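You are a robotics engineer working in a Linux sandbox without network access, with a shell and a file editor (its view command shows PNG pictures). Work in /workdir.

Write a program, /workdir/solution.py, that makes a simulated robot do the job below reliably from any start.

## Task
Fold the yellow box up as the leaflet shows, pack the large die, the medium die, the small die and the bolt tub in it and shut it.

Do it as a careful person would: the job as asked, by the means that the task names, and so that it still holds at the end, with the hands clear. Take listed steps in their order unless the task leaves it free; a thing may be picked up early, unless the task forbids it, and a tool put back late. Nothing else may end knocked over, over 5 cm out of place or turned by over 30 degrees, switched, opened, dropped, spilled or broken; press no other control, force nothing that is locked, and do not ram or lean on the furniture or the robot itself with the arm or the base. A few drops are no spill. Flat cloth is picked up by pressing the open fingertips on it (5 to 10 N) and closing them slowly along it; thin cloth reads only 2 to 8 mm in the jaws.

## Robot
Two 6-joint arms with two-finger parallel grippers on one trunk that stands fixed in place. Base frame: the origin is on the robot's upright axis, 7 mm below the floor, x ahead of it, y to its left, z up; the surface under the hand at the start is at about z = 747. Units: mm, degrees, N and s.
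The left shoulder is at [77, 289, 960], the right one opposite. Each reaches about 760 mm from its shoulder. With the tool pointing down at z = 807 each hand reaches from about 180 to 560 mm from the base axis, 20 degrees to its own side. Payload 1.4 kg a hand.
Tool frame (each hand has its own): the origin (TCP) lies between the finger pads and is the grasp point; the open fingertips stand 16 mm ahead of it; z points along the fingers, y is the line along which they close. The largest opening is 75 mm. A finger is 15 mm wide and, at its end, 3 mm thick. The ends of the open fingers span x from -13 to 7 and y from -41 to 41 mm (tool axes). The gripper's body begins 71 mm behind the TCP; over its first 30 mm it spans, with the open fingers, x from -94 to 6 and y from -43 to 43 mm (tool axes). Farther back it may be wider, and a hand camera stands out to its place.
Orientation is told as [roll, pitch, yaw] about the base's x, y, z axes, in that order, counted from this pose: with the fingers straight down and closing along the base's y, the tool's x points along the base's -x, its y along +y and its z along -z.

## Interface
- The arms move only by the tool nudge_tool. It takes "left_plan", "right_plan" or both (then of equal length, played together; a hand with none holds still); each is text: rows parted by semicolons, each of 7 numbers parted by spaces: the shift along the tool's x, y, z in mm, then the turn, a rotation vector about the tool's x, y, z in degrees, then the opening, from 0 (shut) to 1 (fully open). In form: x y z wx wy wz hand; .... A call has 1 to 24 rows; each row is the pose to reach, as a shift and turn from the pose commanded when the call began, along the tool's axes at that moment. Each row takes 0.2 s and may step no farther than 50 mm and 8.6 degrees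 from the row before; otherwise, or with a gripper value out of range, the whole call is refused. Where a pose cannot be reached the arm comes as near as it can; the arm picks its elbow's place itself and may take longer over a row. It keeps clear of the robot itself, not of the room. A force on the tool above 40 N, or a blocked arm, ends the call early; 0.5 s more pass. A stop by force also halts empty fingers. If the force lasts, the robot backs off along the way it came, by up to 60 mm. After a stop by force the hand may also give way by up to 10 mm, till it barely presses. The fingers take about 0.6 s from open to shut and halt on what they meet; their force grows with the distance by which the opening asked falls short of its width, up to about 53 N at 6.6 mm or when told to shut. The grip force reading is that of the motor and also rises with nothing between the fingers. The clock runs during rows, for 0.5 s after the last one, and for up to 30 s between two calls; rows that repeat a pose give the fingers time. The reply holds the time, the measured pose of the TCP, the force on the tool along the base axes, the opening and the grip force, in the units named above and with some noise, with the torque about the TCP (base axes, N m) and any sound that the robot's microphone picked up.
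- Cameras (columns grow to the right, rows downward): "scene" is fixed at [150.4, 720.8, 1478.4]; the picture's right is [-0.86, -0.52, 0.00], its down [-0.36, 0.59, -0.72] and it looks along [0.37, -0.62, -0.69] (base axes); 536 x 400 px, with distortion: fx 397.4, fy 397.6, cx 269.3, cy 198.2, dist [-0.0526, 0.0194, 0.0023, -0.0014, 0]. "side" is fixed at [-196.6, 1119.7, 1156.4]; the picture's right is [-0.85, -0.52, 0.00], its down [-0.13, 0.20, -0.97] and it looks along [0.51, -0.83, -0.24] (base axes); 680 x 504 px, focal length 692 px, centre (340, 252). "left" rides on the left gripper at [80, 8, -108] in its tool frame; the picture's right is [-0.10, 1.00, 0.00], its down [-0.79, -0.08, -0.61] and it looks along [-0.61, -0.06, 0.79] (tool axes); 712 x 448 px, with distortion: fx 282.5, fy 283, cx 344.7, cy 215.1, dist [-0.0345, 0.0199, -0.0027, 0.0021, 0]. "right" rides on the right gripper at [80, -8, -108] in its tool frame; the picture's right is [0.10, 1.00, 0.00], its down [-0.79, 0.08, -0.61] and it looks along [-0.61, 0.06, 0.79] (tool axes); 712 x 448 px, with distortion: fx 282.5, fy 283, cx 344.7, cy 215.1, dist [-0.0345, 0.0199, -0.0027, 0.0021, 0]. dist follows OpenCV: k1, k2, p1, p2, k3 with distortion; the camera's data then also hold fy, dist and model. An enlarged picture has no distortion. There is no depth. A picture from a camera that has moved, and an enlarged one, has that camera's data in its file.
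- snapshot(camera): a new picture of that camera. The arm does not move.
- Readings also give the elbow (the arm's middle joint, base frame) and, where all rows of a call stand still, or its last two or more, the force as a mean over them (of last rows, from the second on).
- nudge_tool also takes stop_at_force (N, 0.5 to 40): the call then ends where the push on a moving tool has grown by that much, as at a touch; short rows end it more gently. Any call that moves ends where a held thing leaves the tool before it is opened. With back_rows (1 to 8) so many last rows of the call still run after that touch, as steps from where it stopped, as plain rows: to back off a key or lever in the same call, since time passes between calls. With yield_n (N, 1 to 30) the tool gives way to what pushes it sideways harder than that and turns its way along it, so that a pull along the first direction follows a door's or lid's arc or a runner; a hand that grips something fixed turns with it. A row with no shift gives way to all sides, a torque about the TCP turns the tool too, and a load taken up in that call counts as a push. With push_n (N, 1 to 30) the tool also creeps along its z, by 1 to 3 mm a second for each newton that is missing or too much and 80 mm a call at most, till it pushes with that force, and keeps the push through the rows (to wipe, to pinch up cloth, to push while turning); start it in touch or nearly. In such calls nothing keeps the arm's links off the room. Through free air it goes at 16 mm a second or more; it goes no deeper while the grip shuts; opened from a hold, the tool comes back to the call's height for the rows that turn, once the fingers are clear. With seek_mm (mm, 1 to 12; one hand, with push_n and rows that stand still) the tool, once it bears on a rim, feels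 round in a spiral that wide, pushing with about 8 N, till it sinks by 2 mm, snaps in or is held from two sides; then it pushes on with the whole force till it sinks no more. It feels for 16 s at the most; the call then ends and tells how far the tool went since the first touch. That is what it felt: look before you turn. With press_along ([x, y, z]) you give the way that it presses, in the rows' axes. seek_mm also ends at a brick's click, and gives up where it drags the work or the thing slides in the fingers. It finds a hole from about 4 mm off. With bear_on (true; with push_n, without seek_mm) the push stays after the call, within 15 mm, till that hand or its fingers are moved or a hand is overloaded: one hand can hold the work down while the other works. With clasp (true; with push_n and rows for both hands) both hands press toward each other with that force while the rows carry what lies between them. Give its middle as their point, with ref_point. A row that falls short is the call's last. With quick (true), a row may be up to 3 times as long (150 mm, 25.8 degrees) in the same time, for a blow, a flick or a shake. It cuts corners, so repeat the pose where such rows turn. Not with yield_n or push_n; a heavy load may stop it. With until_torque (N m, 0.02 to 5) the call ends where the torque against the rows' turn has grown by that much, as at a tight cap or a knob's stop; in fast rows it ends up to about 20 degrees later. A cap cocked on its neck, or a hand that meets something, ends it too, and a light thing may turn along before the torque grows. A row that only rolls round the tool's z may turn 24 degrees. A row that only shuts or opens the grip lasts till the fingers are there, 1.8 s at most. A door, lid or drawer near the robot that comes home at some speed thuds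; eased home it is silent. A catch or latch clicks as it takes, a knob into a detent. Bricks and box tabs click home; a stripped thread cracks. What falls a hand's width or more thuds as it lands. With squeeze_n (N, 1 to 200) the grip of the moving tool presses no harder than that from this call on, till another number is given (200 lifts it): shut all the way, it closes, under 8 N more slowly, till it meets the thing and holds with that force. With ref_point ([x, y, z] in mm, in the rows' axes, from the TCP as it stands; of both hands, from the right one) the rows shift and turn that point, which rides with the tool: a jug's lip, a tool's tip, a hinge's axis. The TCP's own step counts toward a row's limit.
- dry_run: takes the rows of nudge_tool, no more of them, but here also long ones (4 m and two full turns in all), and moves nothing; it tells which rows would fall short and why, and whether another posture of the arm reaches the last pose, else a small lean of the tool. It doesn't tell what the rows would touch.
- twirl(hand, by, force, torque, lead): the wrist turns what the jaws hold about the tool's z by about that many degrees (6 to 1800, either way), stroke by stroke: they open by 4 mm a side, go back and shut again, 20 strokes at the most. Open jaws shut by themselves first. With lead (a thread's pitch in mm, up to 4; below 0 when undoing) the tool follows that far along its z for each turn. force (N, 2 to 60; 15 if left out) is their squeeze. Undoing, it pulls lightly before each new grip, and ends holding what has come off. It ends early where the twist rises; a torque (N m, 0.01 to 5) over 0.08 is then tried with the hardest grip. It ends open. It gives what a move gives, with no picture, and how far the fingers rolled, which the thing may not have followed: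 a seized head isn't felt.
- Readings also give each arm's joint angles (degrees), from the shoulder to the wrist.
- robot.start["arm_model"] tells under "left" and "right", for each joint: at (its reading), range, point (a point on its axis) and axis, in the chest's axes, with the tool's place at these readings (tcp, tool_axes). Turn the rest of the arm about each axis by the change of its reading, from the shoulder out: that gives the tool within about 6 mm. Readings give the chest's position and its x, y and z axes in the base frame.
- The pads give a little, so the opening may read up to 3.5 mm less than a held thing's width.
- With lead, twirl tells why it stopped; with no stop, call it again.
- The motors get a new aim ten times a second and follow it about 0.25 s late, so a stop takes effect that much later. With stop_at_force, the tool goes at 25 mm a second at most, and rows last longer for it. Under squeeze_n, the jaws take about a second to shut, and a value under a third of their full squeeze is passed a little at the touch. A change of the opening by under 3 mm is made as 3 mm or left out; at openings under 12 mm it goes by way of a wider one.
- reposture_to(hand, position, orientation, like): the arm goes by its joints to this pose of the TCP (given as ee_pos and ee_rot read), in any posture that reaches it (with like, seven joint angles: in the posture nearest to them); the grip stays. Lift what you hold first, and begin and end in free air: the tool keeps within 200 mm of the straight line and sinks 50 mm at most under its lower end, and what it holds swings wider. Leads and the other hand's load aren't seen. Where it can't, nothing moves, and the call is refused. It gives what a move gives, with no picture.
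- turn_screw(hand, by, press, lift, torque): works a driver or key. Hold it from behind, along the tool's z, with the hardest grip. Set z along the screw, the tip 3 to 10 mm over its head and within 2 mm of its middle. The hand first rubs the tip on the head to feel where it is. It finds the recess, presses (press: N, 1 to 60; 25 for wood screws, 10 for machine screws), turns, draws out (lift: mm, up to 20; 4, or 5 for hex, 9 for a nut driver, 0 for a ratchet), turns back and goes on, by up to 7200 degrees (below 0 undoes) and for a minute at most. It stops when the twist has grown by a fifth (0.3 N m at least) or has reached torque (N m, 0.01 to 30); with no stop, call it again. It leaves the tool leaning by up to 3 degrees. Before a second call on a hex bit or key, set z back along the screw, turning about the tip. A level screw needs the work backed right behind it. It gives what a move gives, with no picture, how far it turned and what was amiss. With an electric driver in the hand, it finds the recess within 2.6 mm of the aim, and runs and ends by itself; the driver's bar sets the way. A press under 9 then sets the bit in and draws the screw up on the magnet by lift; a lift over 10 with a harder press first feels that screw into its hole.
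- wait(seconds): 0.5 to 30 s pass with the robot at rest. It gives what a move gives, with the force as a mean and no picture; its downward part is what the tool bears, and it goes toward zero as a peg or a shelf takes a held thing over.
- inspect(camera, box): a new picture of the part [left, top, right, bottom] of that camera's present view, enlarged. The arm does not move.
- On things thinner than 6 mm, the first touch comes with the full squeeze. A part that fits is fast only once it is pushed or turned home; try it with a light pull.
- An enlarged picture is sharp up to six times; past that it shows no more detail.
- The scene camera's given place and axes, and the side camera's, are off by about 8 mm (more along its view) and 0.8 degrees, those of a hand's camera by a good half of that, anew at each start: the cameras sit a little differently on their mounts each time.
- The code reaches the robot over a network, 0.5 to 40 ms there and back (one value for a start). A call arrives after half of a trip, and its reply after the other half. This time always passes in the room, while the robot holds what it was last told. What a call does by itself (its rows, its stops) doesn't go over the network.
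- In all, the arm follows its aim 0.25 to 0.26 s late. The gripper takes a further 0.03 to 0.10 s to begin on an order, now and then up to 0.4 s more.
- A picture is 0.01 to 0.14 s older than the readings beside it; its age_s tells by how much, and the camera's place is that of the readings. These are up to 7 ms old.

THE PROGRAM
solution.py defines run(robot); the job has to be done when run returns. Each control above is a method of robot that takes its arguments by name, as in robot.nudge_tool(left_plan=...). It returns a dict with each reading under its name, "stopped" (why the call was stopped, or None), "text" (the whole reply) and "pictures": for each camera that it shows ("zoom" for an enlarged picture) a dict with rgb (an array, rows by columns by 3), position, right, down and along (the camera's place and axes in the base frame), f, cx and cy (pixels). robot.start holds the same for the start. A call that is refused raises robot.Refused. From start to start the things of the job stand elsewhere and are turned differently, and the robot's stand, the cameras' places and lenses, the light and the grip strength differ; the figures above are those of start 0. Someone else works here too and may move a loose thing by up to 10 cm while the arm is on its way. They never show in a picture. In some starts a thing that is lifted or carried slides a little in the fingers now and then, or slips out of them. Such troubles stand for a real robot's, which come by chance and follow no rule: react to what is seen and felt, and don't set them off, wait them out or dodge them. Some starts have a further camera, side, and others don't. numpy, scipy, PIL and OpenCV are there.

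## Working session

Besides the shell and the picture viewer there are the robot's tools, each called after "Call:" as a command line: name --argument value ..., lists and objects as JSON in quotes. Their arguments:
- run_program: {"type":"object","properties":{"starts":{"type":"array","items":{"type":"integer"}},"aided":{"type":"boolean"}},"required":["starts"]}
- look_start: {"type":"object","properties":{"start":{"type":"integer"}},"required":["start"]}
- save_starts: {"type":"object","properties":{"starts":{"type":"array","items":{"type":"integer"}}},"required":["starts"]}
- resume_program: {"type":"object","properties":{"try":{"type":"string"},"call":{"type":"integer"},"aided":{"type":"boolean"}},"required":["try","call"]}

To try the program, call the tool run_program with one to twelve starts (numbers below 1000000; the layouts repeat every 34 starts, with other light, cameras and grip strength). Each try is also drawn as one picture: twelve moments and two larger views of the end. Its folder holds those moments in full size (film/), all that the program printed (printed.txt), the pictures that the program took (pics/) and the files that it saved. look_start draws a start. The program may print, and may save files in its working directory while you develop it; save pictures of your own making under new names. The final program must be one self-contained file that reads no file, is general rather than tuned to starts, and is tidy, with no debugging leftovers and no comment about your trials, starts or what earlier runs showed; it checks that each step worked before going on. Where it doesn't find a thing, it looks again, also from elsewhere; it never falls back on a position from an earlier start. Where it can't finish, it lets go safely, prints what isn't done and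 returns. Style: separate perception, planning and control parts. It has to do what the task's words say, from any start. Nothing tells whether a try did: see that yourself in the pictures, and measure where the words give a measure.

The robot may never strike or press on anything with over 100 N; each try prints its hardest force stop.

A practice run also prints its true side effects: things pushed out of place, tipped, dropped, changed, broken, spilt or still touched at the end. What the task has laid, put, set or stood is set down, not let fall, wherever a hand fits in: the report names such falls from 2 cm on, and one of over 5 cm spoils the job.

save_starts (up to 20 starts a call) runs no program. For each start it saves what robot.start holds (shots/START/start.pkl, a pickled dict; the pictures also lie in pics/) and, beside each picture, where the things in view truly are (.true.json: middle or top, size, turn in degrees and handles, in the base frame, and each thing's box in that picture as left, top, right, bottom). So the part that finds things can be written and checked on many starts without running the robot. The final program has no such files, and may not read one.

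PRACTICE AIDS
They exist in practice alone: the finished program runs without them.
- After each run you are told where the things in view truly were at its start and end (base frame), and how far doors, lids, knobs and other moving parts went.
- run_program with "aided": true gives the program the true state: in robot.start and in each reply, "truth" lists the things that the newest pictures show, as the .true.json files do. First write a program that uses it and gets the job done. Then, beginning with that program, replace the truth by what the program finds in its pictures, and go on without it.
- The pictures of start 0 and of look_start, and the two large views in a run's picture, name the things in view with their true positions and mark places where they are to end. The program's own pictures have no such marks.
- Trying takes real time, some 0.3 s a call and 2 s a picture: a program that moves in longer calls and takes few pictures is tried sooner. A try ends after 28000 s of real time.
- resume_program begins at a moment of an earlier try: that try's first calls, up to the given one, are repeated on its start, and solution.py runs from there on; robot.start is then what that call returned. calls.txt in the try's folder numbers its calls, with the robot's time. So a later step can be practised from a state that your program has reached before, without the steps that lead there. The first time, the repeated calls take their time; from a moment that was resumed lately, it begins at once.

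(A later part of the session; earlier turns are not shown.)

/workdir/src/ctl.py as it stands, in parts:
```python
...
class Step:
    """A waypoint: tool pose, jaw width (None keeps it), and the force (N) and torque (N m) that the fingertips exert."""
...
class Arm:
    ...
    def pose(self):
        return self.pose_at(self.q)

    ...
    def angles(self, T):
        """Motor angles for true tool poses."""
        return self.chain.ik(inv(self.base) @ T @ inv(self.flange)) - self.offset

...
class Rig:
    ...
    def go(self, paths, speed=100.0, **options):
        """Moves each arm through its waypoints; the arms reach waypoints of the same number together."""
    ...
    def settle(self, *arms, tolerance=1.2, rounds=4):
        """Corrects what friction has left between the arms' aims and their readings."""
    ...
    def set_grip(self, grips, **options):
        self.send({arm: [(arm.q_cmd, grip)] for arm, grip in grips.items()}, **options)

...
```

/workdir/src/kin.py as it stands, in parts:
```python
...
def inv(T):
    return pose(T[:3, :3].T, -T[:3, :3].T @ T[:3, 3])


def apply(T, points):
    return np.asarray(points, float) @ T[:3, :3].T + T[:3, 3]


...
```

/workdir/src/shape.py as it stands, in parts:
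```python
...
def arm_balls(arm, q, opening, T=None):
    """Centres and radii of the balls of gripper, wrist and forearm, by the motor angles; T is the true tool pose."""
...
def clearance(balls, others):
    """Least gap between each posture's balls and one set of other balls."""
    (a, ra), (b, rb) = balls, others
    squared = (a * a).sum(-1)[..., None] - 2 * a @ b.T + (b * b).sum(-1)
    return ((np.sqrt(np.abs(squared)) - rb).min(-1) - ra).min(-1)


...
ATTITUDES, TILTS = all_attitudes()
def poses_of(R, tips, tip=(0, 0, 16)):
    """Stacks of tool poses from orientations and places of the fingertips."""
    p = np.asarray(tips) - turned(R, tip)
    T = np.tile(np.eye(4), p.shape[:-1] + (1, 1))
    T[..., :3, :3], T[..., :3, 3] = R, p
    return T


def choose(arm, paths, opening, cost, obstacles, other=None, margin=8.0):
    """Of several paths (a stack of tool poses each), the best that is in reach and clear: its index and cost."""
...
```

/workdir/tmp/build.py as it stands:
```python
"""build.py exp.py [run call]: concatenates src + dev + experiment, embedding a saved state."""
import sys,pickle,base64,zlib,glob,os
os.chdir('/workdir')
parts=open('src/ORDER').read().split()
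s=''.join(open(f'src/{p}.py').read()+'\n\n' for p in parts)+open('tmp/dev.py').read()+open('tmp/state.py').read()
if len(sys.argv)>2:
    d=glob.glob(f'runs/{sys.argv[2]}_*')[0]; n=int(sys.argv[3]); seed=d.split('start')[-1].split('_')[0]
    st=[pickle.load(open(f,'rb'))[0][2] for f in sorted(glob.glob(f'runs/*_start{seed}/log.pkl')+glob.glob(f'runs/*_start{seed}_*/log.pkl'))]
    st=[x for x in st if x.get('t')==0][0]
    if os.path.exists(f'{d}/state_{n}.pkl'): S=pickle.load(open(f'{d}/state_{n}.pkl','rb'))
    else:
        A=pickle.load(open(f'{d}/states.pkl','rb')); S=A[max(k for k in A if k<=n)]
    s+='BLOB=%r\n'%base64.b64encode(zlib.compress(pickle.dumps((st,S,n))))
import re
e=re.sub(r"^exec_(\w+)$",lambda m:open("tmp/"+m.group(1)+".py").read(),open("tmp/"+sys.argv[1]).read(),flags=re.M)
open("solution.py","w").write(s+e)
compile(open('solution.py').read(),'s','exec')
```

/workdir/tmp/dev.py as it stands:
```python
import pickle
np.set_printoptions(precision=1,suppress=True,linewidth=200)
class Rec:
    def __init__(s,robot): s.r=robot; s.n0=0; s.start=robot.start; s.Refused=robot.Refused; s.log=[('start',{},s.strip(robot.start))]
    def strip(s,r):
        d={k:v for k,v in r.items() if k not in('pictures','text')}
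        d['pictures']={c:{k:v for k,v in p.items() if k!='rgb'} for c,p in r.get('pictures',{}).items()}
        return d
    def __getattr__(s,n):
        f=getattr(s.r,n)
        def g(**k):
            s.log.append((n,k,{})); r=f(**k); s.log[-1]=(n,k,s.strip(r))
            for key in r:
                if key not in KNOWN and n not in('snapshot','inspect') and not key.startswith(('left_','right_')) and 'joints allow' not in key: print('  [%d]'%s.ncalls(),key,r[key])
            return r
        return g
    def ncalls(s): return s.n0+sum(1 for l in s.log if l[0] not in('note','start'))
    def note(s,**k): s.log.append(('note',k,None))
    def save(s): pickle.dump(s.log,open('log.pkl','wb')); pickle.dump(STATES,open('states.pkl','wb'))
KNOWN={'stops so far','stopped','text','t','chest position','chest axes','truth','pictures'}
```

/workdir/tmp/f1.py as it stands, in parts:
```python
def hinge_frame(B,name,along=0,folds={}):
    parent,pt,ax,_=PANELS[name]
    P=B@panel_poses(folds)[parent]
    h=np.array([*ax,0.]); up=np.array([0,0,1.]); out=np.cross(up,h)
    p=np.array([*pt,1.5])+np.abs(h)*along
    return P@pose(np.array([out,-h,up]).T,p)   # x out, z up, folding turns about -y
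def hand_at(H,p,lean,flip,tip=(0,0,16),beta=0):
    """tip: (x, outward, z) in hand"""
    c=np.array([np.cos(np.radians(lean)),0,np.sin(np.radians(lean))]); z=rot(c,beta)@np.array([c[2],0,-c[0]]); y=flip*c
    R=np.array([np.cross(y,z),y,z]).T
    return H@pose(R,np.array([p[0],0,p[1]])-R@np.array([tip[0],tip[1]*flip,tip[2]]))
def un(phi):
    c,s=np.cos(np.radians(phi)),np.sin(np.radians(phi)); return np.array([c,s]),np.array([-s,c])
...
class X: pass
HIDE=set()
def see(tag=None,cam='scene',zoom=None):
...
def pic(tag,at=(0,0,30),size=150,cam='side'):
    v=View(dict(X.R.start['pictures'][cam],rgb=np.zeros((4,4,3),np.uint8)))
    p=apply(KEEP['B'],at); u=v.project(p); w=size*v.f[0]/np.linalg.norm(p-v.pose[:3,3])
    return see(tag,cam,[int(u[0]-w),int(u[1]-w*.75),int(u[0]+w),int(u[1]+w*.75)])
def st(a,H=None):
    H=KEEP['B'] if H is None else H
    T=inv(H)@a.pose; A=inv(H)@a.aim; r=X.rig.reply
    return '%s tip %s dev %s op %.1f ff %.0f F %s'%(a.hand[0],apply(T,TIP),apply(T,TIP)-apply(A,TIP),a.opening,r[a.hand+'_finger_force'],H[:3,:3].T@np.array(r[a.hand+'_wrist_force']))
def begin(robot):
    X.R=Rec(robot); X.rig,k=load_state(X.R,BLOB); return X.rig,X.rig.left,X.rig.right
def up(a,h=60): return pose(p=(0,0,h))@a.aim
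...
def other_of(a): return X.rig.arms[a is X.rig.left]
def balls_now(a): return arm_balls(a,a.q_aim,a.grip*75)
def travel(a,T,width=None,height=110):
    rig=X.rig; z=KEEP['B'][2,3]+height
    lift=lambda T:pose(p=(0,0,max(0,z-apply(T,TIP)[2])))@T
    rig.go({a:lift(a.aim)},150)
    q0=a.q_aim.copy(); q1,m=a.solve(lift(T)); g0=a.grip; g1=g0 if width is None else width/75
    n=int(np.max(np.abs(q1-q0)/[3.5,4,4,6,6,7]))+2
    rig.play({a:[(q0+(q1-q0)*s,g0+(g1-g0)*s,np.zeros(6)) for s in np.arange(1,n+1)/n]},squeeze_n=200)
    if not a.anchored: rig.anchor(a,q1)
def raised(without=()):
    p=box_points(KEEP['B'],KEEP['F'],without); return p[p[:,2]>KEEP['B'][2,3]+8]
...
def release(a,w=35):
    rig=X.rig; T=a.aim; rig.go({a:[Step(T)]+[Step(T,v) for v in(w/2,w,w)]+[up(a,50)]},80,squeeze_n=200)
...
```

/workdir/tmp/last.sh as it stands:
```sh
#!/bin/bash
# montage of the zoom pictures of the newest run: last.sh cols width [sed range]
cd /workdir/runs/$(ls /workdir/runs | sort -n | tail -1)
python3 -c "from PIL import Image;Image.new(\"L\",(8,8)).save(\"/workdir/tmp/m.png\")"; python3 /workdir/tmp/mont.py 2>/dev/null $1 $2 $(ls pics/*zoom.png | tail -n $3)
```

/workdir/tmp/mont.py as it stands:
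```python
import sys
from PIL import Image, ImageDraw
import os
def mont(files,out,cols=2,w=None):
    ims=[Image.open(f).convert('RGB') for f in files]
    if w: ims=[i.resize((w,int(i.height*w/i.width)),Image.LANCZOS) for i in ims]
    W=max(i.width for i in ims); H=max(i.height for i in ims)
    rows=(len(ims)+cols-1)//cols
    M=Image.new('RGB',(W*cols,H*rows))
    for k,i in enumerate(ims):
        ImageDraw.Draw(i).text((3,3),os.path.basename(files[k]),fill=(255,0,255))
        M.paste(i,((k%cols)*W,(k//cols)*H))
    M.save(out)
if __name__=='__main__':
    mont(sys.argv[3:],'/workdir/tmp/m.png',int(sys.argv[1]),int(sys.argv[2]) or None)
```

View /workdir/tmp/m.png

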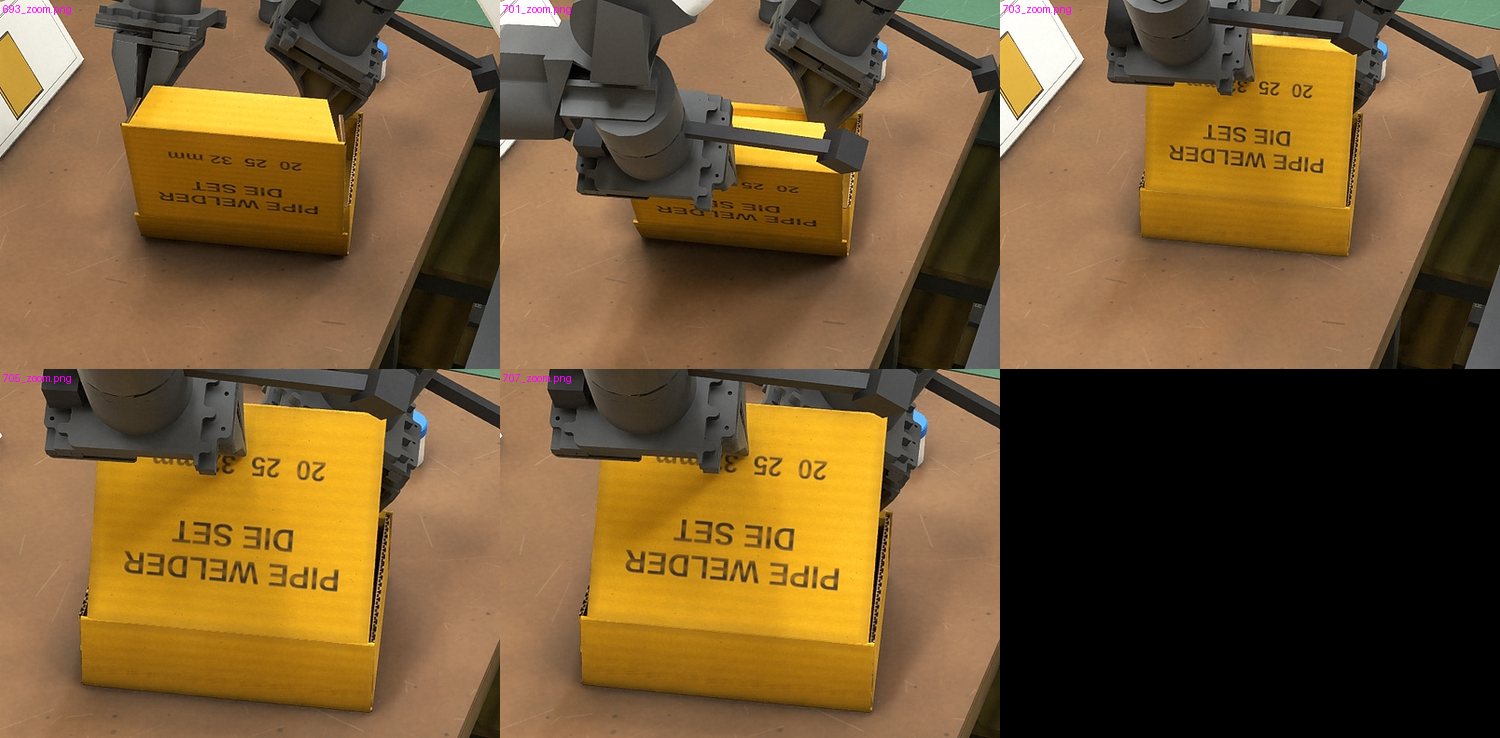

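```bash
cd /workdir && cat > tmp/e18.py <<'EOF'
exec_f1
def run(robot):
    rig,a,Rr=begin(robot)
    try:
        B,F=see('start'); HIDE.update(n for n in F if 'back' not in n and 'wing' not in n and n not in('flap','lid')); f=1
        H=hinge_frame(B,'back',0)
        def pt(b,l,s=110): return 48.1*un(b)[0]+s*un(b+l)[0]-1.5*un(b+l)[1]
        def P(p,lean=-40,force=(0,0)): return Step(hand_at(H,p,lean,f,(0,-2,16)),0,force=H[:3,:3]@[force[0],0,force[1]])
        rig.go({a:P(pt(88,12))},60)
        T=Rr.aim; rig.go({Rr:[Step(T)]+[Step(T,v) for v in(15,30,30)]+[up(Rr,35),pose(p=B[:3,:3]@[0,-120,60])@T]},80,squeeze_n=200); pic('free',(0,20,60),150,'scene')
        for l,lean in((25,-40),(40,-35),(55,-25),(68,-15),(78,-10),(90,-5)):
            rig.go({a:P(pt(90,l),lean,2*un(90+l)[1])},50); pic('%d '%l+st(a),(0,0,40),150,'side')
        rig.go({a:P(pt(90,90),-5,(0,-14))},50); pic('press '+st(a),(0,0,40),150,'side')
        rig.go({a:[P(pt(90,90),-5),P(pt(90,70),-5),P(pt(90,50),-25),up(a,110)]},50); pic('off '+st(a),(0,0,40),150,'side')
        X.R.wait(seconds=10); pic('later',(0,0,40),150,'scene')
    finally: X.R.save()
EOF
python3 tmp/build.py e18.py 085 630
```

```text
(no output)
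```

Call:
resume_program --try "085_start10" --call 630 --aided true

```text
start 10: the program ran to its end; ended at 1021 s after 23 calls; force stops 0; side effects: die box lid is still touched; picture: runs/086_start10/film.png
truly, at the start (base frame, mm): yellow box middle [433.0, 79.0, 733.0], turned 8.0 degrees; large die middle [606.0, -165.0, 748.0], turned -45.0 degrees; yellow box inside top [433.0, 81.0, 734.0], turned 8.0 degrees; medium die middle [403.0, -212.0, 746.0], turned 47.0 degrees; small die middle [490.0, -215.0, 745.0], turned 85.0 degrees; bolt tub middle [366.0, -135.0, 747.0], turned 47.0 degrees; yellow box left side middle [324.0, 64.0, 733.0], turned to 0.0 degrees (shut 90.0, open 0.0); yellow box left front ear middle [337.0, -32.0, 733.0], turned to -0.0 degrees (shut 90.0, open 0.0); yellow box left back ear middle [311.0, 159.0, 733.0], turned to 0.0 degrees (shut 90.0, open 0.0); yellow box front wall middle [446.0, -15.0, 733.0], turned to -0.0 degrees (shut 90.0, open 0.0); yellow box wall top middle [450.0, -43.0, 733.0], turned to -0.0 degrees (shut 90.0, open 0.0); yellow box back wall middle [420.0, 174.0, 733.0], turned to -0.0 degrees (shut 90.0, open 0.0); yellow box inner wall middle [454.0, -69.0, 733.0], turned to 0.0 degrees (shut 90.0, open 0.0); yellow box left lid wing middle [309.0, 253.0, 733.0], turned to 0.0 degrees (shut 90.0, open 0.0); yellow box lid middle [408.0, 264.0, 733.0], turned to -0.0 degrees (shut 90.0, open 0.0); yellow box right side middle [543.0, 94.0, 733.0], turned to 0.0 degrees (shut 90.0, open 0.0)
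truly, at the end (base frame, mm): yellow box middle [444.0, -37.0, 734.0], turned 11.0 degrees; large die middle [606.0, -165.0, 748.0], turned -45.0 degrees; yellow box inside top [444.0, -36.0, 735.0], turned 11.0 degrees; medium die middle [403.0, -212.0, 746.0], turned 47.0 degrees; small die middle [490.0, -215.0, 745.0], turned 85.0 degrees; bolt tub middle [366.0, -146.0, 747.0], turned 43.0 degrees; yellow box lid flap middle [427.0, 46.0, 890.0], turned to 97.9 degrees (shut 90.0, open 0.0); yellow box left front ear middle [402.0, -116.0, 756.0], turned to 89.6 degrees (shut 90.0, open 0.0); yellow box lid middle [423.0, 69.0, 827.0], turned to 61.1 degrees (shut 90.0, open 0.0); yellow box left side middle [360.0, -55.0, 758.0], turned to 91.5 degrees (shut 90.0, open 0.0); yellow box wall top middle [458.0, -105.0, 781.0], turned to 87.6 degrees (shut 90.0, open 0.0); yellow box inner wall middle [457.0, -101.0, 757.0], turned to 91.5 degrees (shut 90.0, open 0.0); yellow box left lid wing middle [348.0, 35.0, 829.0], turned to 98.5 degrees (shut 90.0, open 0.0); yellow box front wall middle [458.0, -108.0, 757.0], turned to 89.4 degrees (shut 90.0, open 0.0); yellow box right lid wing middle [504.0, 67.0, 829.0], turned to 98.3 degrees (shut 90.0, open 0.0); yellow box left back ear middle [373.0, 18.0, 758.0], turned to 88.0 degrees (shut 90.0, open 0.0)
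truly, parts that move: yellow box left side turns from 90 (shut) to 0 (open) degrees: 0 at the start, 0 to 91.5 on the way, 91.5 at the end; yellow box left front ear turns from 90 (shut) to 0 (open) degrees: -0 at the start, -0 to 89.9 on the way, 89.6 at the end; yellow box left back ear turns from 90 (shut) to 0 (open) degrees: 0 at the start, 0 to 114.4 on the way, 88 at the end; yellow box front wall turns from 90 (shut) to 0 (open) degrees: -0 at the start, -0 to 90.5 on the way, 89.4 at the end; yellow box wall top turns from 90 (shut) to 0 (open) degrees: -0 at the start, -0 to 89.2 on the way, 87.6 at the end; yellow box back wall turns from 90 (shut) to 0 (open) degrees: -0 at the start, -0.1 to 90.5 on the way, 31.2 at the end; yellow box inner wall turns from 90 (shut) to 0 (open) degrees: 0 at the start, 0 to 91.9 on the way, 91.5 at the end; yellow box left lid wing turns from 90 (shut) to 0 (open) degrees: 0 at the start, 0 to 101.2 on the way, 98.5 at the end
start #631 box 393 94 yaw 12.1 tilt 0 lid=34 flap=110 inner=92 nw=98 top=89 front=90 back=90 fw=96 nfe=90 nbe=90 ns=92 fs=89 fbe=88 ffe=90
free #634 box 395 92 yaw 11.2 tilt 15 lid=19 flap=110 nw=98 back=70 fw=96 nbe=89 fbe=88
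25 l tip [ -3.6  26.7 129.4] dev [-2.  -3.4 -1.3] op 0.0 ff 43 F [-3.8  1.5  0.4] #636 box 396 85 yaw 11.2 tilt 30 lid=17 flap=110 nw=98 back=75 fw=96 nbe=89 fbe=88
40 l tip [-1.  10.2 96.2] dev [ 0.4 -3.2 -2.5] op 0.0 ff 43 F [-4.1  2.5  0. ] #638 box 428 -36 yaw 10.7 tilt 1 lid=14 flap=98 nw=98 back=55 fw=96 nbe=89 fbe=88
55 l tip [-14.  118.  107.7] dev [-4.4  0.  -5.3] op 0.0 ff 43 F [-4.5  3.5 -0.1] #640 box 428 -38 yaw 10.2 tilt 0 lid=16 flap=98 nw=98 back=61 fw=96 nbe=89 fbe=88
68 l tip [-12.8 104.9  94.5] dev [-2.9 -3.1  2.8] op 0.0 ff 43 F [-5.3  5.1  3. ] #642 box 428 -38 yaw 10.4 tilt 0 lid=23 flap=98 nw=98 back=64 fw=96 nbe=89 fbe=88
78 l tip [-12.5 103.2  83.1] dev [-3.   0.7  9.5] op 0.0 ff 43 F [-4.7  5.9  5.9] #644 box 429 -38 yaw 10.4 tilt 0 lid=56 flap=98 nw=98 back=42 fw=96 nbe=88 fbe=88
90 l tip [-13.8 105.   59.2] dev [-3.9  5.2  8.2] op 0.0 ff 43 F [-4.9  6.   7.1] #646 box 432 -41 yaw 12.5 tilt 0 lid=93 flap=98 nw=98 back=12 fw=96 nbe=90 fbe=93
press l tip [-13.2 109.5  48. ] dev [-4.3  5.8 -2.9] op 0.0 ff 43 F [-0.4  1.3 15. ] #648 box 432 -41 yaw 12.5 tilt 0 lid=106 flap=98 nw=101 fw=99 nbe=114 fbe=115
off l tip [-10.7 106.4 159.1] dev [-1.8  2.7 -1.8] op 0.0 ff 43 F [-4.5  6.1 -2.3] #651 box 435 -42 yaw 11.1 tilt 1 lid=61 flap=98 nw=98 back=31 fw=98 nbe=88 fbe=115
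later #653 box 435 -42 yaw 11.1 tilt 1 lid=61 flap=98 nw=98 back=31 fw=98 nbe=88 fbe=115
```

```bash
cd /workdir && bash tmp/last.sh 4 420 8
```

```text
(no output)
```

View /workdir/tmp/m.png

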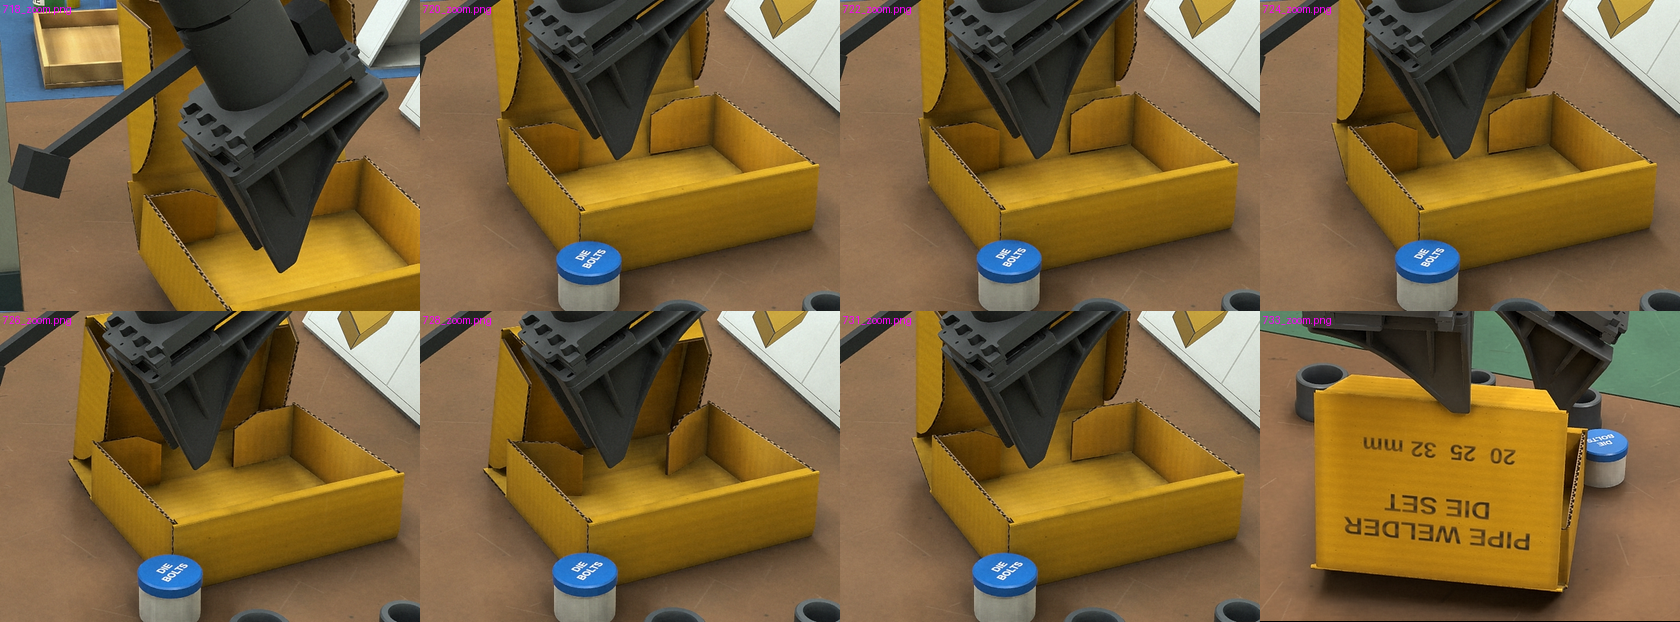

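```bash
cd /workdir && cat > tmp/e19.py <<'EOF'
exec_f1
def pack(a,name,D,h,at):
    rig=X.rig; B=KEEP['B']; p=apply(KEEP['M'],ITEMS[name]); p[2]=B[2,3]+8; g=apply(B,(*at,11))
    paths=poses_of(ATTITUDES[:,None],np.array([p,p+[0,0,90],g+[0,0,90],g]))
    k,c=choose(a,paths,D+14,TILTS/20+10*abs(ATTITUDES[:,2,1]),raised(),balls_now(other_of(a))); T=paths[k]; print(name,'cost %.1f tilt %d'%(c,TILTS[k]))
    travel(a,T[0],D+24,100); rig.go({a:pose(p=(0,0,35))@T[0]},120); rig.settle(a,tolerance=2); rig.go({a:T[0]},50); rig.set_grip({a:0},squeeze_n=20); print(' ',st(a))
    rig.go({a:[T[1],T[2],pose(p=(0,0,50))@T[3]]},120); rig.settle(a,tolerance=2); print(' ',st(a)); rig.go({a:[T[3],Step(T[3],force=(0,0,-3))]},40)
    rig.go({a:[Step(T[3],D+12)]*3+[T[2]]},80,squeeze_n=200); see(''); print(' ',apply(inv(KEEP['B'])@KEEP['M'],X.T[name]['centre']) if name in X.T else None)
ITEMS={'large die':(606,-165,748),'medium die':(403,-212,746),'small die':(490,-215,745),'bolt tub':(366,-135,747)}
def run(robot):
    rig,a,Rr=begin(robot)
    try:
        B,F=see('start'); HIDE.update(n for n in F if 'back' not in n and 'wing' not in n and n not in('flap','lid')); f=1
        release(Rr)
        for n,D,h,at in(('large die',46,33,(40,30)),('medium die',39,30,(-25,32)),('small die',34,28,(20,-22)),('bolt tub',40,31,(-45,-20))): pack(Rr,n,D,h,at)
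        B,F=pic('packed',(0,20,60),200,'scene')
        Hf=hinge_frame(B,'front',-30); C=lambda z,d=0:Step(hand_at(Hf,(-2,z),-35,-1),0,force=(0,0,-d))
        travel(Rr,C(50).T,0,90); rig.go({Rr:C(60)},80); rig.settle(Rr,tolerance=1.5); rig.go({Rr:[C(50),C(50,15)]},25); pic('held '+st(Rr),(0,0,40),150,'side')
        H=hinge_frame(B,'back',0)
        def pt(b,l,s=110): return 48.1*un(b)[0]+s*un(b+l)[0]-1.5*un(b+l)[1]
        def P(p,lean=-40,force=(0,0)): return Step(hand_at(H,p,lean,f,(0,-2,16)),0,force=H[:3,:3]@[force[0],0,force[1]])
        print('clear',clearance(arm_balls(a,a.angles(np.array([P(pt(90,l,90),le).T for l,le in((55,-30),(78,-20),(90,-20))])),0),balls_now(Rr)))
        e=pt(F['back'],F['lid'],133); p0=e-25*un(50)[0]
        rig.go({a:[P(p0+[40,90],-20),P(p0+[25,0]),P(p0)]},80)
        rig.go({a:[P(pt(b,b/3,133)-25*un(50)[0]) for b in(35,45)]},60)
        rig.go({a:[P(pt(b,15)) for b in(55,70,80,88)]},60); pic('88 '+st(a),(0,0,40),150,'side')
        for l,lean,s in((25,-40,105),(40,-35,100),(55,-30,95),(68,-20,90),(78,-20,90),(90,-20,90)):
            rig.go({a:P(pt(90,l,s),lean,2*un(90+l)[1])},50); pic('%d '%l+st(a),(0,0,40),150,'side')
        rig.go({a:P(pt(90,90,90),-20,(0,-14))},50); pic('press '+st(a),(0,0,40),150,'side')
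        rig.go({Rr:[C(50),C(90)]},60)
        rig.go({a:[P(pt(90,90,90),-20),P(pt(90,70,90),-20),P(pt(90,40,90),-35),P(pt(90,10,120),-35)]},50); pic('off '+st(a),(0,0,40),150,'side')
        X.R.wait(seconds=10); pic('later',(0,0,40),150,'scene')
    finally: X.R.save()
EOF
python3 tmp/build.py e19.py 085 621
```

```text
(no output)
```

Call:
resume_program --try "085_start10" --call 621 --aided true

```text
start 10: the program ran to its end; ended at 1148 s after 105 calls; force stops 0; side effects: die box lid is still touched; picture: runs/087_start10/film.png
truly, at the start (base frame, mm): yellow box middle [433.0, 79.0, 733.0], turned 8.0 degrees; large die middle [606.0, -165.0, 748.0], turned -45.0 degrees; yellow box inside top [433.0, 81.0, 734.0], turned 8.0 degrees; medium die middle [403.0, -212.0, 746.0], turned 47.0 degrees; small die middle [490.0, -215.0, 745.0], turned 85.0 degrees; bolt tub middle [366.0, -135.0, 747.0], turned 47.0 degrees; yellow box left side middle [324.0, 64.0, 733.0], turned to 0.0 degrees (shut 90.0, open 0.0); yellow box left front ear middle [337.0, -32.0, 733.0], turned to -0.0 degrees (shut 90.0, open 0.0); yellow box left back ear middle [311.0, 159.0, 733.0], turned to 0.0 degrees (shut 90.0, open 0.0); yellow box front wall middle [446.0, -15.0, 733.0], turned to -0.0 degrees (shut 90.0, open 0.0); yellow box wall top middle [450.0, -43.0, 733.0], turned to -0.0 degrees (shut 90.0, open 0.0); yellow box back wall middle [420.0, 174.0, 733.0], turned to -0.0 degrees (shut 90.0, open 0.0); yellow box inner wall middle [454.0, -69.0, 733.0], turned to 0.0 degrees (shut 90.0, open 0.0); yellow box left lid wing middle [309.0, 253.0, 733.0], turned to 0.0 degrees (shut 90.0, open 0.0); yellow box lid middle [408.0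, 264.0, 733.0], turned to -0.0 degrees (shut 90.0, open 0.0); yellow box right side middle [543.0, 94.0, 733.0], turned to 0.0 degrees (shut 90.0, open 0.0)
truly, at the end (base frame, mm): yellow box middle [402.0, 98.0, 733.0], turned 13.0 degrees; large die middle [431.0, 131.0, 751.0], turned -44.0 degrees; yellow box inside top [402.0, 99.0, 734.0], turned 13.0 degrees; medium die middle [371.0, 120.0, 749.0], turned 47.0 degrees; small die middle [425.0, 76.0, 748.0], turned 82.0 degrees; bolt tub middle [313.0, -212.0, 747.0], turned 42.0 degrees; yellow box lid flap middle [395.0, 127.0, 891.0], turned to 97.2 degrees (shut 90.0, open 0.0); yellow box wall top middle [417.0, 31.0, 781.0], turned to 90.8 degrees (shut 90.0, open 0.0); yellow box lid middle [386.0, 167.0, 838.0], turned to 48.5 degrees (shut 90.0, open 0.0); yellow box front wall middle [418.0, 28.0, 757.0], turned to 89.4 degrees (shut 90.0, open 0.0); yellow box left front ear middle [362.0, 18.0, 756.0], turned to 89.6 degrees (shut 90.0, open 0.0); yellow box inner wall middle [416.0, 35.0, 757.0], turned to 88.3 degrees (shut 90.0, open 0.0); yellow box left lid wing middle [313.0, 132.0, 834.0], turned to 98.5 degrees (shut 90.0, open 0.0); yellow box right lid wing middle [468.0, 167.0, 834.0], turned to 96.0 degrees (shut 90.0, open 0.0); yellow box left side middle [318.0, 78.0, 757.0], turned to 91.5 degrees (shut 90.0, open 0.0); yellow box back wall middle [383.0, 179.0, 754.0], turned to 61.9 degrees (shut 90.0, open 0.0)
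truly, parts that move: yellow box left side turns from 90 (shut) to 0 (open) degrees: 0 at the start, 0 to 91.5 on the way, 91.5 at the end; yellow box left front ear turns from 90 (shut) to 0 (open) degrees: -0 at the start, -0 to 90 on the way, 89.6 at the end; yellow box left back ear turns from 90 (shut) to 0 (open) degrees: 0 at the start, 0 to 88.5 on the way, 87.9 at the end; yellow box front wall turns from 90 (shut) to 0 (open) degrees: -0 at the start, -0 to 90.5 on the way, 89.4 at the end; yellow box wall top turns from 90 (shut) to 0 (open) degrees: -0 at the start, -0 to 91.7 on the way, 90.8 at the end; yellow box back wall turns from 90 (shut) to 0 (open) degrees: -0 at the start, -0.1 to 90.6 on the way, 61.9 at the end; yellow box inner wall turns from 90 (shut) to 0 (open) degrees: 0 at the start, 0 to 91.9 on the way, 88.3 at the end; yellow box left lid wing turns from 90 (shut) to 0 (open) degrees: 0 at the start, 0 to 98.6 on the way, 98.5 at the end
.1]
 #658 box 393 94 yaw 11.8 tilt 0 flap=97 nw=99 back=19 fw=96 nbe=88 fbe=88
  [-25.1  27.9  17.5]
small die cost 1.0 tilt 20
  r tip [  16.5 -325.1    0.1] dev [-3.6  0.5 -7.9] op 32.9 ff 17 F [ 1.1 -0.3  2.7]
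  r tip [ 26.1 -19.6  61.4] dev [6.1 2.4 0.4] op 32.9 ff 16 F [ 2.   0.5 -2.4]
 #676 box 393 94 yaw 11.8 tilt 0 flap=97 nw=99 back=19 fw=96 nbe=88 fbe=88
  [ 17.4 -26.3  16.5]
bolt tub cost 0.9 tilt 10
  r tip [ -90.2 -222.1    3.2] dev [-6.1 -0.9 -4.8] op 0.0 ff 22 F [-1.  -0.7  2.4]
  r tip [-46.4 -22.3  54. ] dev [-1.4 -2.3 -7. ] op 0.0 ff 22 F [ 5.1  3.3 -0.6]
 #693 box 394 93 yaw 12.6 tilt 0 flap=97 nw=99 back=19 fw=96 nbe=88 fbe=88
  [-156.5 -281.6   15.5]
packed #694 box 394 93 yaw 12.6 tilt 0 flap=97 nw=99 back=19 fw=96 nbe=88 fbe=88
held r tip [-35.3 -69.5  45.3] dev [-5.3 -0.  -6.2] op 0.0 ff 43 F [ 1.  -1.4 18.9] #703 box 394 93 yaw 12.6 tilt 0 flap=97 nw=99 back=19 fw=96 nbe=88 fbe=88
clear [65.8 42.  40.7]
88 l tip [ -1.4  54.  151.8] dev [-1.4  2.6 -4. ] op 0.0 ff 43 F [-4.   3.3  0.8] #707 box 394 93 yaw 12.6 tilt 0 lid=11 flap=97 nw=98 back=90 fw=96 nbe=88 fbe=88
25 l tip [ -1.3  29.4 142. ] dev [-1.2 -0.4 -2.2] op 0.0 ff 42 F [-0.5  2.4  2.8] #709 box 394 93 yaw 12.6 tilt 0 lid=25 flap=97 nw=98 back=90 fw=96 nbe=88 fbe=88
40 l tip [ -1.7   6.7 125.2] dev [-1.5 -3.1 -0.8] op 0.0 ff 43 F [-5.9  2.9  1.3] #711 box 394 93 yaw 12.6 tilt 0 lid=41 flap=97 nw=98 back=90 fw=96 nbe=88 fbe=88
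55 l tip [ -1.   -7.4 104.4] dev [-0.9 -3.4  0. ] op 0.0 ff 43 F [-4.5  2.2  1.2] #713 box 394 93 yaw 12.6 tilt 0 lid=56 flap=97 nw=98 back=90 fw=96 nbe=88 fbe=88
68 l tip [ -0.9 -14.4  83.7] dev [-0.7 -4.6 -0.3] op 0.0 ff 43 F [-4.7  3.   1.4] #715 box 394 93 yaw 12.6 tilt 0 lid=69 flap=97 nw=98 back=90 fw=96 nbe=88 fbe=88
78 l tip [ -1.2 -15.5  77. ] dev [-1.  -0.9  7.9] op 0.0 ff 43 F [ 1.9  3.  12.8] #717 box 394 93 yaw 12.6 tilt 0 lid=72 flap=98 nw=98 back=90 fw=96 nbe=88 fbe=88
90 l tip [ -1.  -15.6  76. ] dev [-0.9  1.3 25.6] op 0.0 ff 43 F [-0.9  6.8 19.7] #719 box 394 93 yaw 12.6 tilt 0 lid=72 flap=98 nw=98 back=91 fw=96 nbe=88 fbe=88
press l tip [ -5.1 -12.8  68.6] dev [-4.9  4.1 18.2] op 0.0 ff 42 F [-0.1  6.1 29.5] #721 box 394 93 yaw 12.6 tilt 0 lid=73 flap=98 nw=98 back=90 fw=96 nbe=88 fbe=88
off l tip [ -3.   54.5 164.7] dev [-2.9  1.  -2.2] op 0.0 ff 43 F [-1.1 -1.5 -3. ] #724 box 394 93 yaw 12.6 tilt 0 lid=48 flap=97 nw=98 back=62 fw=96 nbe=88 fbe=88
later #726 box 394 93 yaw 12.6 tilt 0 lid=48 flap=97 nw=98 back=62 fw=96 nbe=88 fbe=88
```

```bash
cd /workdir && bash tmp/last.sh 4 420 12
```

```text
(no output)
```

View /workdir/tmp/m.png

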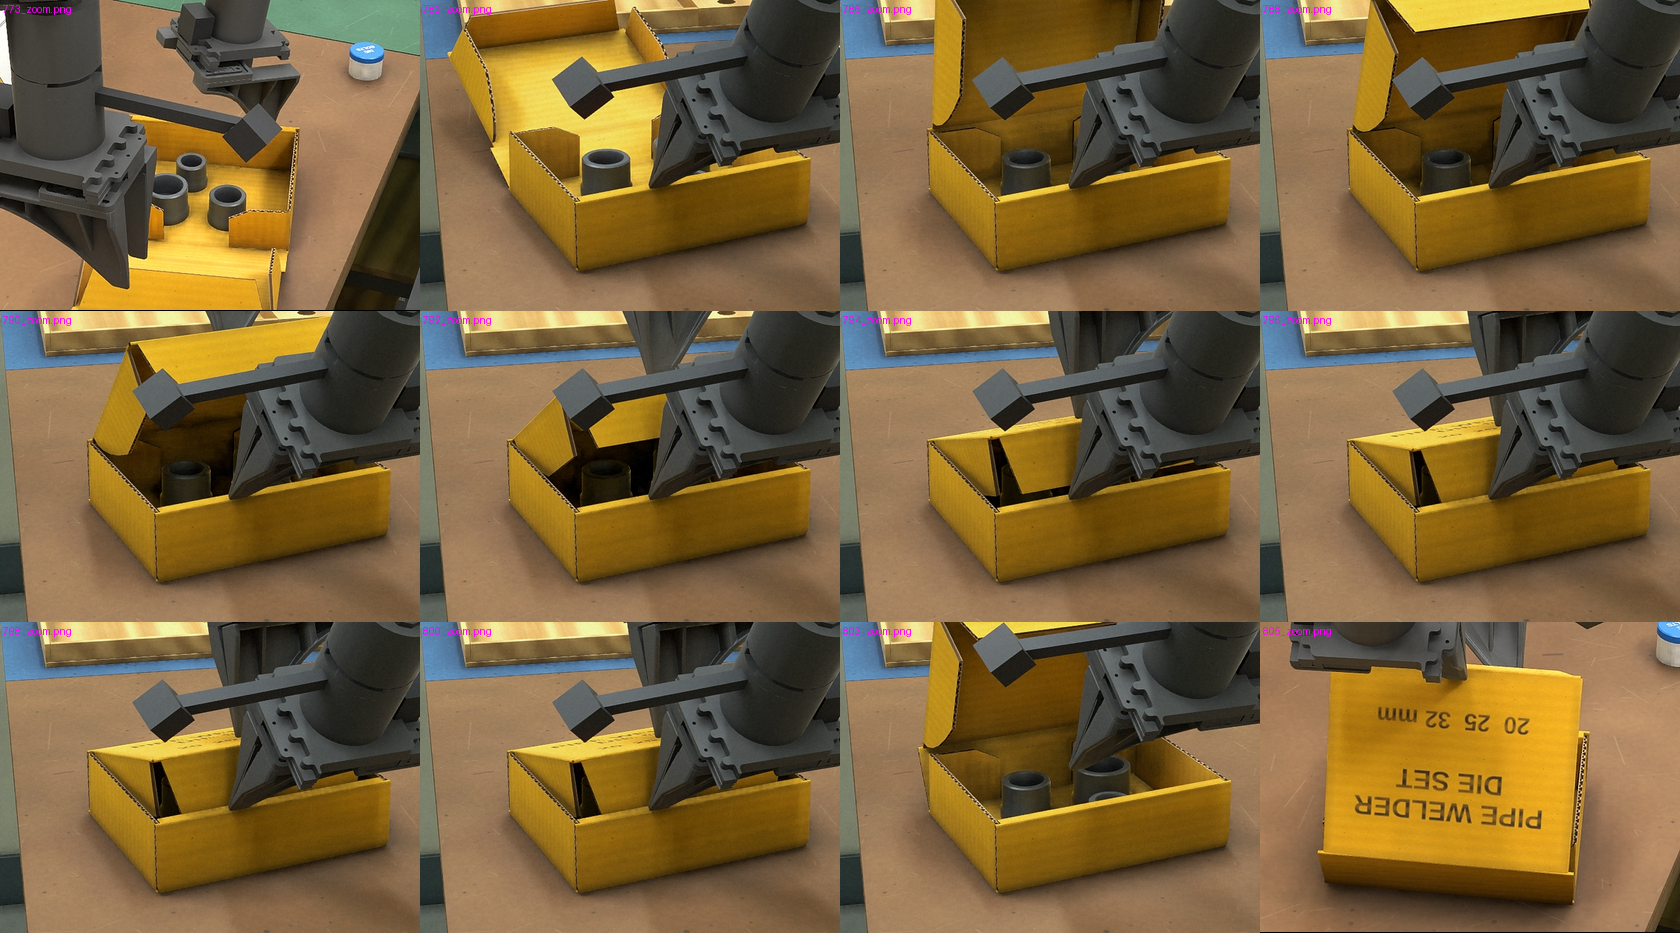

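```bash
cd /workdir && cat > tmp/e20.py <<'EOF'
exec_f1
def run(robot):
    rig,a,Rr=begin(robot)
    try:
        B,F=see('start'); HIDE.update(n for n in F if 'back' not in n and 'wing' not in n and n not in('flap','lid')); f=1
        Hf=hinge_frame(B,'front',-30); C=lambda z,d=0,x=-2:Step(hand_at(Hf,(x,z),-35,-1),0,force=(0,0,-d))
        H=hinge_frame(B,'back',0)
        def pt(b,l,s=110): return 48.1*un(b)[0]+s*un(b+l)[0]-1.5*un(b+l)[1]
        def P(p,lean=-40,force=(0,0)): return Step(hand_at(H,p,lean,f,(0,-2,16)),0,force=H[:3,:3]@[force[0],0,force[1]])
        rig.go({Rr:[C(50),C(58),C(58,x=-17)]},30); pic('tuck '+st(Rr),(0,0,40),150,'side')
        rig.go({a:P(pt(90,80,90),-20,(0,-2))},30); pic('80 '+st(a),(0,0,40),150,'side')
        rig.go({Rr:[C(62,x=20),C(90,x=70)]},60)
        rig.go({a:P(pt(90,90,90),-20,(0,-2))},30); pic('90 '+st(a),(0,0,40),150,'side')
        for F in(8,16,28): rig.go({a:P(pt(90,90,90),-20,(0,-F))},50); pic('press '+st(a),(0,0,40),150,'side')
        rig.go({a:[P(pt(90,90,90),-20),P(pt(90,70,90),-20),P(pt(90,40,90),-35),P(pt(90,10,120),-35)]},50); pic('off '+st(a),(0,0,40),150,'side')
        X.R.wait(seconds=20); pic('later',(0,0,40),150,'scene')
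    finally: X.R.save()
EOF
python3 tmp/build.py e20.py 087 715
```

```text
(no output)
```

Call:
resume_program --try "087_start10" --call 715 --aided true

```text
start 10: the program crashed; ended at 1131 s after 6 calls; force stops 0; side effects: die box lid is still touched; picture: runs/088_start10/film.png
truly, at the start (base frame, mm): yellow box middle [433.0, 79.0, 733.0], turned 8.0 degrees; large die middle [606.0, -165.0, 748.0], turned -45.0 degrees; yellow box inside top [433.0, 81.0, 734.0], turned 8.0 degrees; medium die middle [403.0, -212.0, 746.0], turned 47.0 degrees; small die middle [490.0, -215.0, 745.0], turned 85.0 degrees; bolt tub middle [366.0, -135.0, 747.0], turned 47.0 degrees; yellow box left side middle [324.0, 64.0, 733.0], turned to 0.0 degrees (shut 90.0, open 0.0); yellow box left front ear middle [337.0, -32.0, 733.0], turned to -0.0 degrees (shut 90.0, open 0.0); yellow box left back ear middle [311.0, 159.0, 733.0], turned to 0.0 degrees (shut 90.0, open 0.0); yellow box front wall middle [446.0, -15.0, 733.0], turned to -0.0 degrees (shut 90.0, open 0.0); yellow box wall top middle [450.0, -43.0, 733.0], turned to -0.0 degrees (shut 90.0, open 0.0); yellow box back wall middle [420.0, 174.0, 733.0], turned to -0.0 degrees (shut 90.0, open 0.0); yellow box inner wall middle [454.0, -69.0, 733.0], turned to 0.0 degrees (shut 90.0, open 0.0); yellow box left lid wing middle [309.0, 253.0, 733.0], turned to 0.0 degrees (shut 90.0, open 0.0); yellow box lid middle [408.0, 264.0, 733.0], turned to -0.0 degrees (shut 90.0, open 0.0); yellow box right side middle [543.0, 94.0, 733.0], turned to 0.0 degrees (shut 90.0, open 0.0)
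truly, at the end (base frame, mm): yellow box middle [402.0, 97.0, 733.0], turned 13.0 degrees; large die middle [431.0, 130.0, 751.0], turned -44.0 degrees; yellow box inside top [401.0, 99.0, 734.0], turned 13.0 degrees; medium die middle [371.0, 119.0, 749.0], turned 47.0 degrees; small die middle [569.0, -201.0, 745.0], turned 75.0 degrees; bolt tub middle [366.0, -136.0, 747.0], turned 45.0 degrees; yellow box lid middle [401.0, 102.0, 788.0], turned to 83.1 degrees (shut 90.0, open 0.0); yellow box lid flap middle [415.0, 38.0, 776.0], turned to 97.3 degrees (shut 90.0, open 0.0); yellow box wall top middle [417.0, 30.0, 781.0], turned to 87.4 degrees (shut 90.0, open 0.0); yellow box inner wall middle [416.0, 34.0, 757.0], turned to 91.7 degrees (shut 90.0, open 0.0); yellow box front wall middle [417.0, 27.0, 757.0], turned to 89.4 degrees (shut 90.0, open 0.0); yellow box right lid wing middle [480.0, 115.0, 771.0], turned to 96.0 degrees (shut 90.0, open 0.0); yellow box left lid wing middle [324.0, 80.0, 771.0], turned to 98.5 degrees (shut 90.0, open 0.0); yellow box right front ear middle [473.0, 43.0, 757.0], turned to 89.6 degrees (shut 90.0, open 0.0); yellow box left front ear middle [361.0, 18.0, 756.0], turned to 89.6 degrees (shut 90.0, open 0.0); yellow box right side middle [487.0, 116.0, 757.0], turned to 89.2 degrees (shut 90.0, open 0.0)
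truly, parts that move: yellow box left side turns from 90 (shut) to 0 (open) degrees: 0 at the start, 0 to 91.5 on the way, 91.5 at the end; yellow box left front ear turns from 90 (shut) to 0 (open) degrees: -0 at the start, -0 to 89.8 on the way, 89.6 at the end; yellow box left back ear turns from 90 (shut) to 0 (open) degrees: 0 at the start, 0 to 90 on the way, 90 at the end; yellow box front wall turns from 90 (shut) to 0 (open) degrees: -0 at the start, -0 to 90.4 on the way, 89.4 at the end; yellow box wall top turns from 90 (shut) to 0 (open) degrees: -0 at the start, -0 to 88.9 on the way, 87.4 at the end; yellow box back wall turns from 90 (shut) to 0 (open) degrees: -0 at the start, -0 to 90.5 on the way, 90.5 at the end; yellow box inner wall turns from 90 (shut) to 0 (open) degrees: 0 at the start, 0 to 91.7 on the way, 91.7 at the end; yellow box left lid wing turns from 90 (shut) to 0 (open) degrees: 0 at the start, 0 to 98.6 on the way, 98.5 at the end
start #716 box 393 92 yaw 12.1 tilt 0 lid=70 flap=97 inner=92 nw=98 top=87 front=89 back=90 fw=96 nfe=90 nbe=88 ns=92 fs=89 fbe=88 ffe=90
tuck r tip [ -32.2 -349.3   87.7] dev [  -2.2 -294.8   28.2] op 0.0 ff 41 F [ 7.  -2.8 -1.1] #718 box 393 92 yaw 12.1 tilt 0 lid=70 flap=97 nw=98 back=90 fw=96 nbe=88 fbe=88
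80 l tip [ -0.2 -19.6  63. ] dev [-0.2 -4.6 -3.1] op 0.0 ff 40 F [-0.1  0.6  2.8] #720 box 393 92 yaw 12.1 tilt 0 lid=83 flap=97 nw=98 back=90 fw=96 nbe=88 fbe=88
  [721] right hand out of reach, approached as far as the arm can row 8 (row 8: joint 4 at its end (1 is at the shoulder); short by 15.0 mm and 1.0 degrees)
Traceback (most recent call last):
  File "solution.py", line 1162, in run
    rig.go({Rr:[C(62,x=20),C(90,x=70)]},60)
    ~~~~~~^^^^^^^^^^^^^^^^^^^^^^^^^^^^^^^^^
  File "solution.py", line 622, in go
    return self.play(targets, **options)
           ~~~~~~~~~^^^^^^^^^^^^^^^^^^^^
  File "solution.py", line 632, in play
    return self.send(rows, **options)
           ~~~~~~~~~^^^^^^^^^^^^^^^^^
  File "solution.py", line 735, in _send2
    r=_send(self,*a,**k)
  File "solution.py", line 597, in send
    raise Unreachable(stopped + str(short))
<run_path>.Unreachable: ['right hand out of reach, approached as far as the arm can: row 8 (row 8: joint 4 at its end (1 is at the shoulder); short by 15.0 mm and 1.0 degrees)']
```

```bash
cd /workdir && bash tmp/last.sh 4 420 8
```

```text
(no output)
```

View /workdir/tmp/m.png

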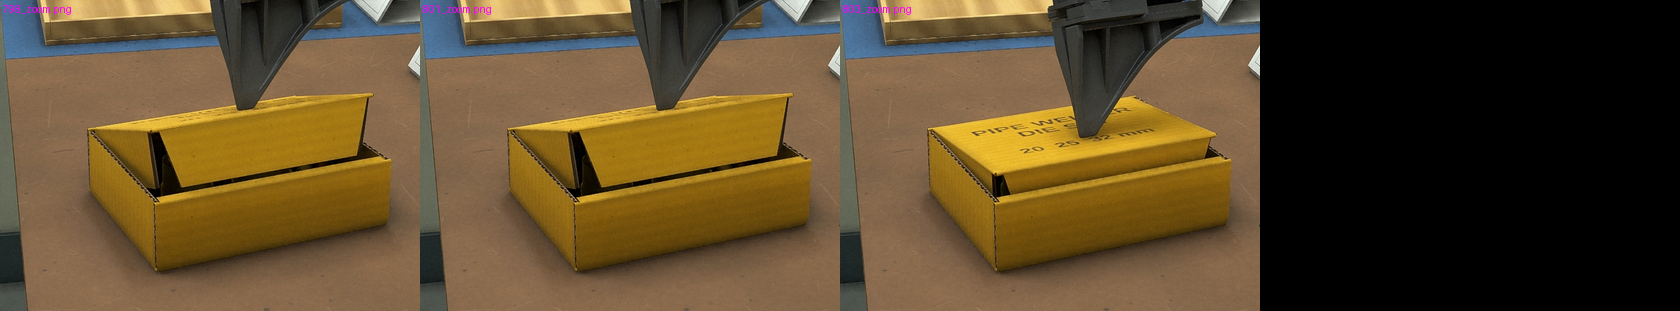

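```bash
cd /workdir && sed -i '/rig.go({Rr/d;/pt(90,80,90)/d' tmp/e20.py && python3 tmp/build.py e20.py 088 720
```

```text
(no output)
```

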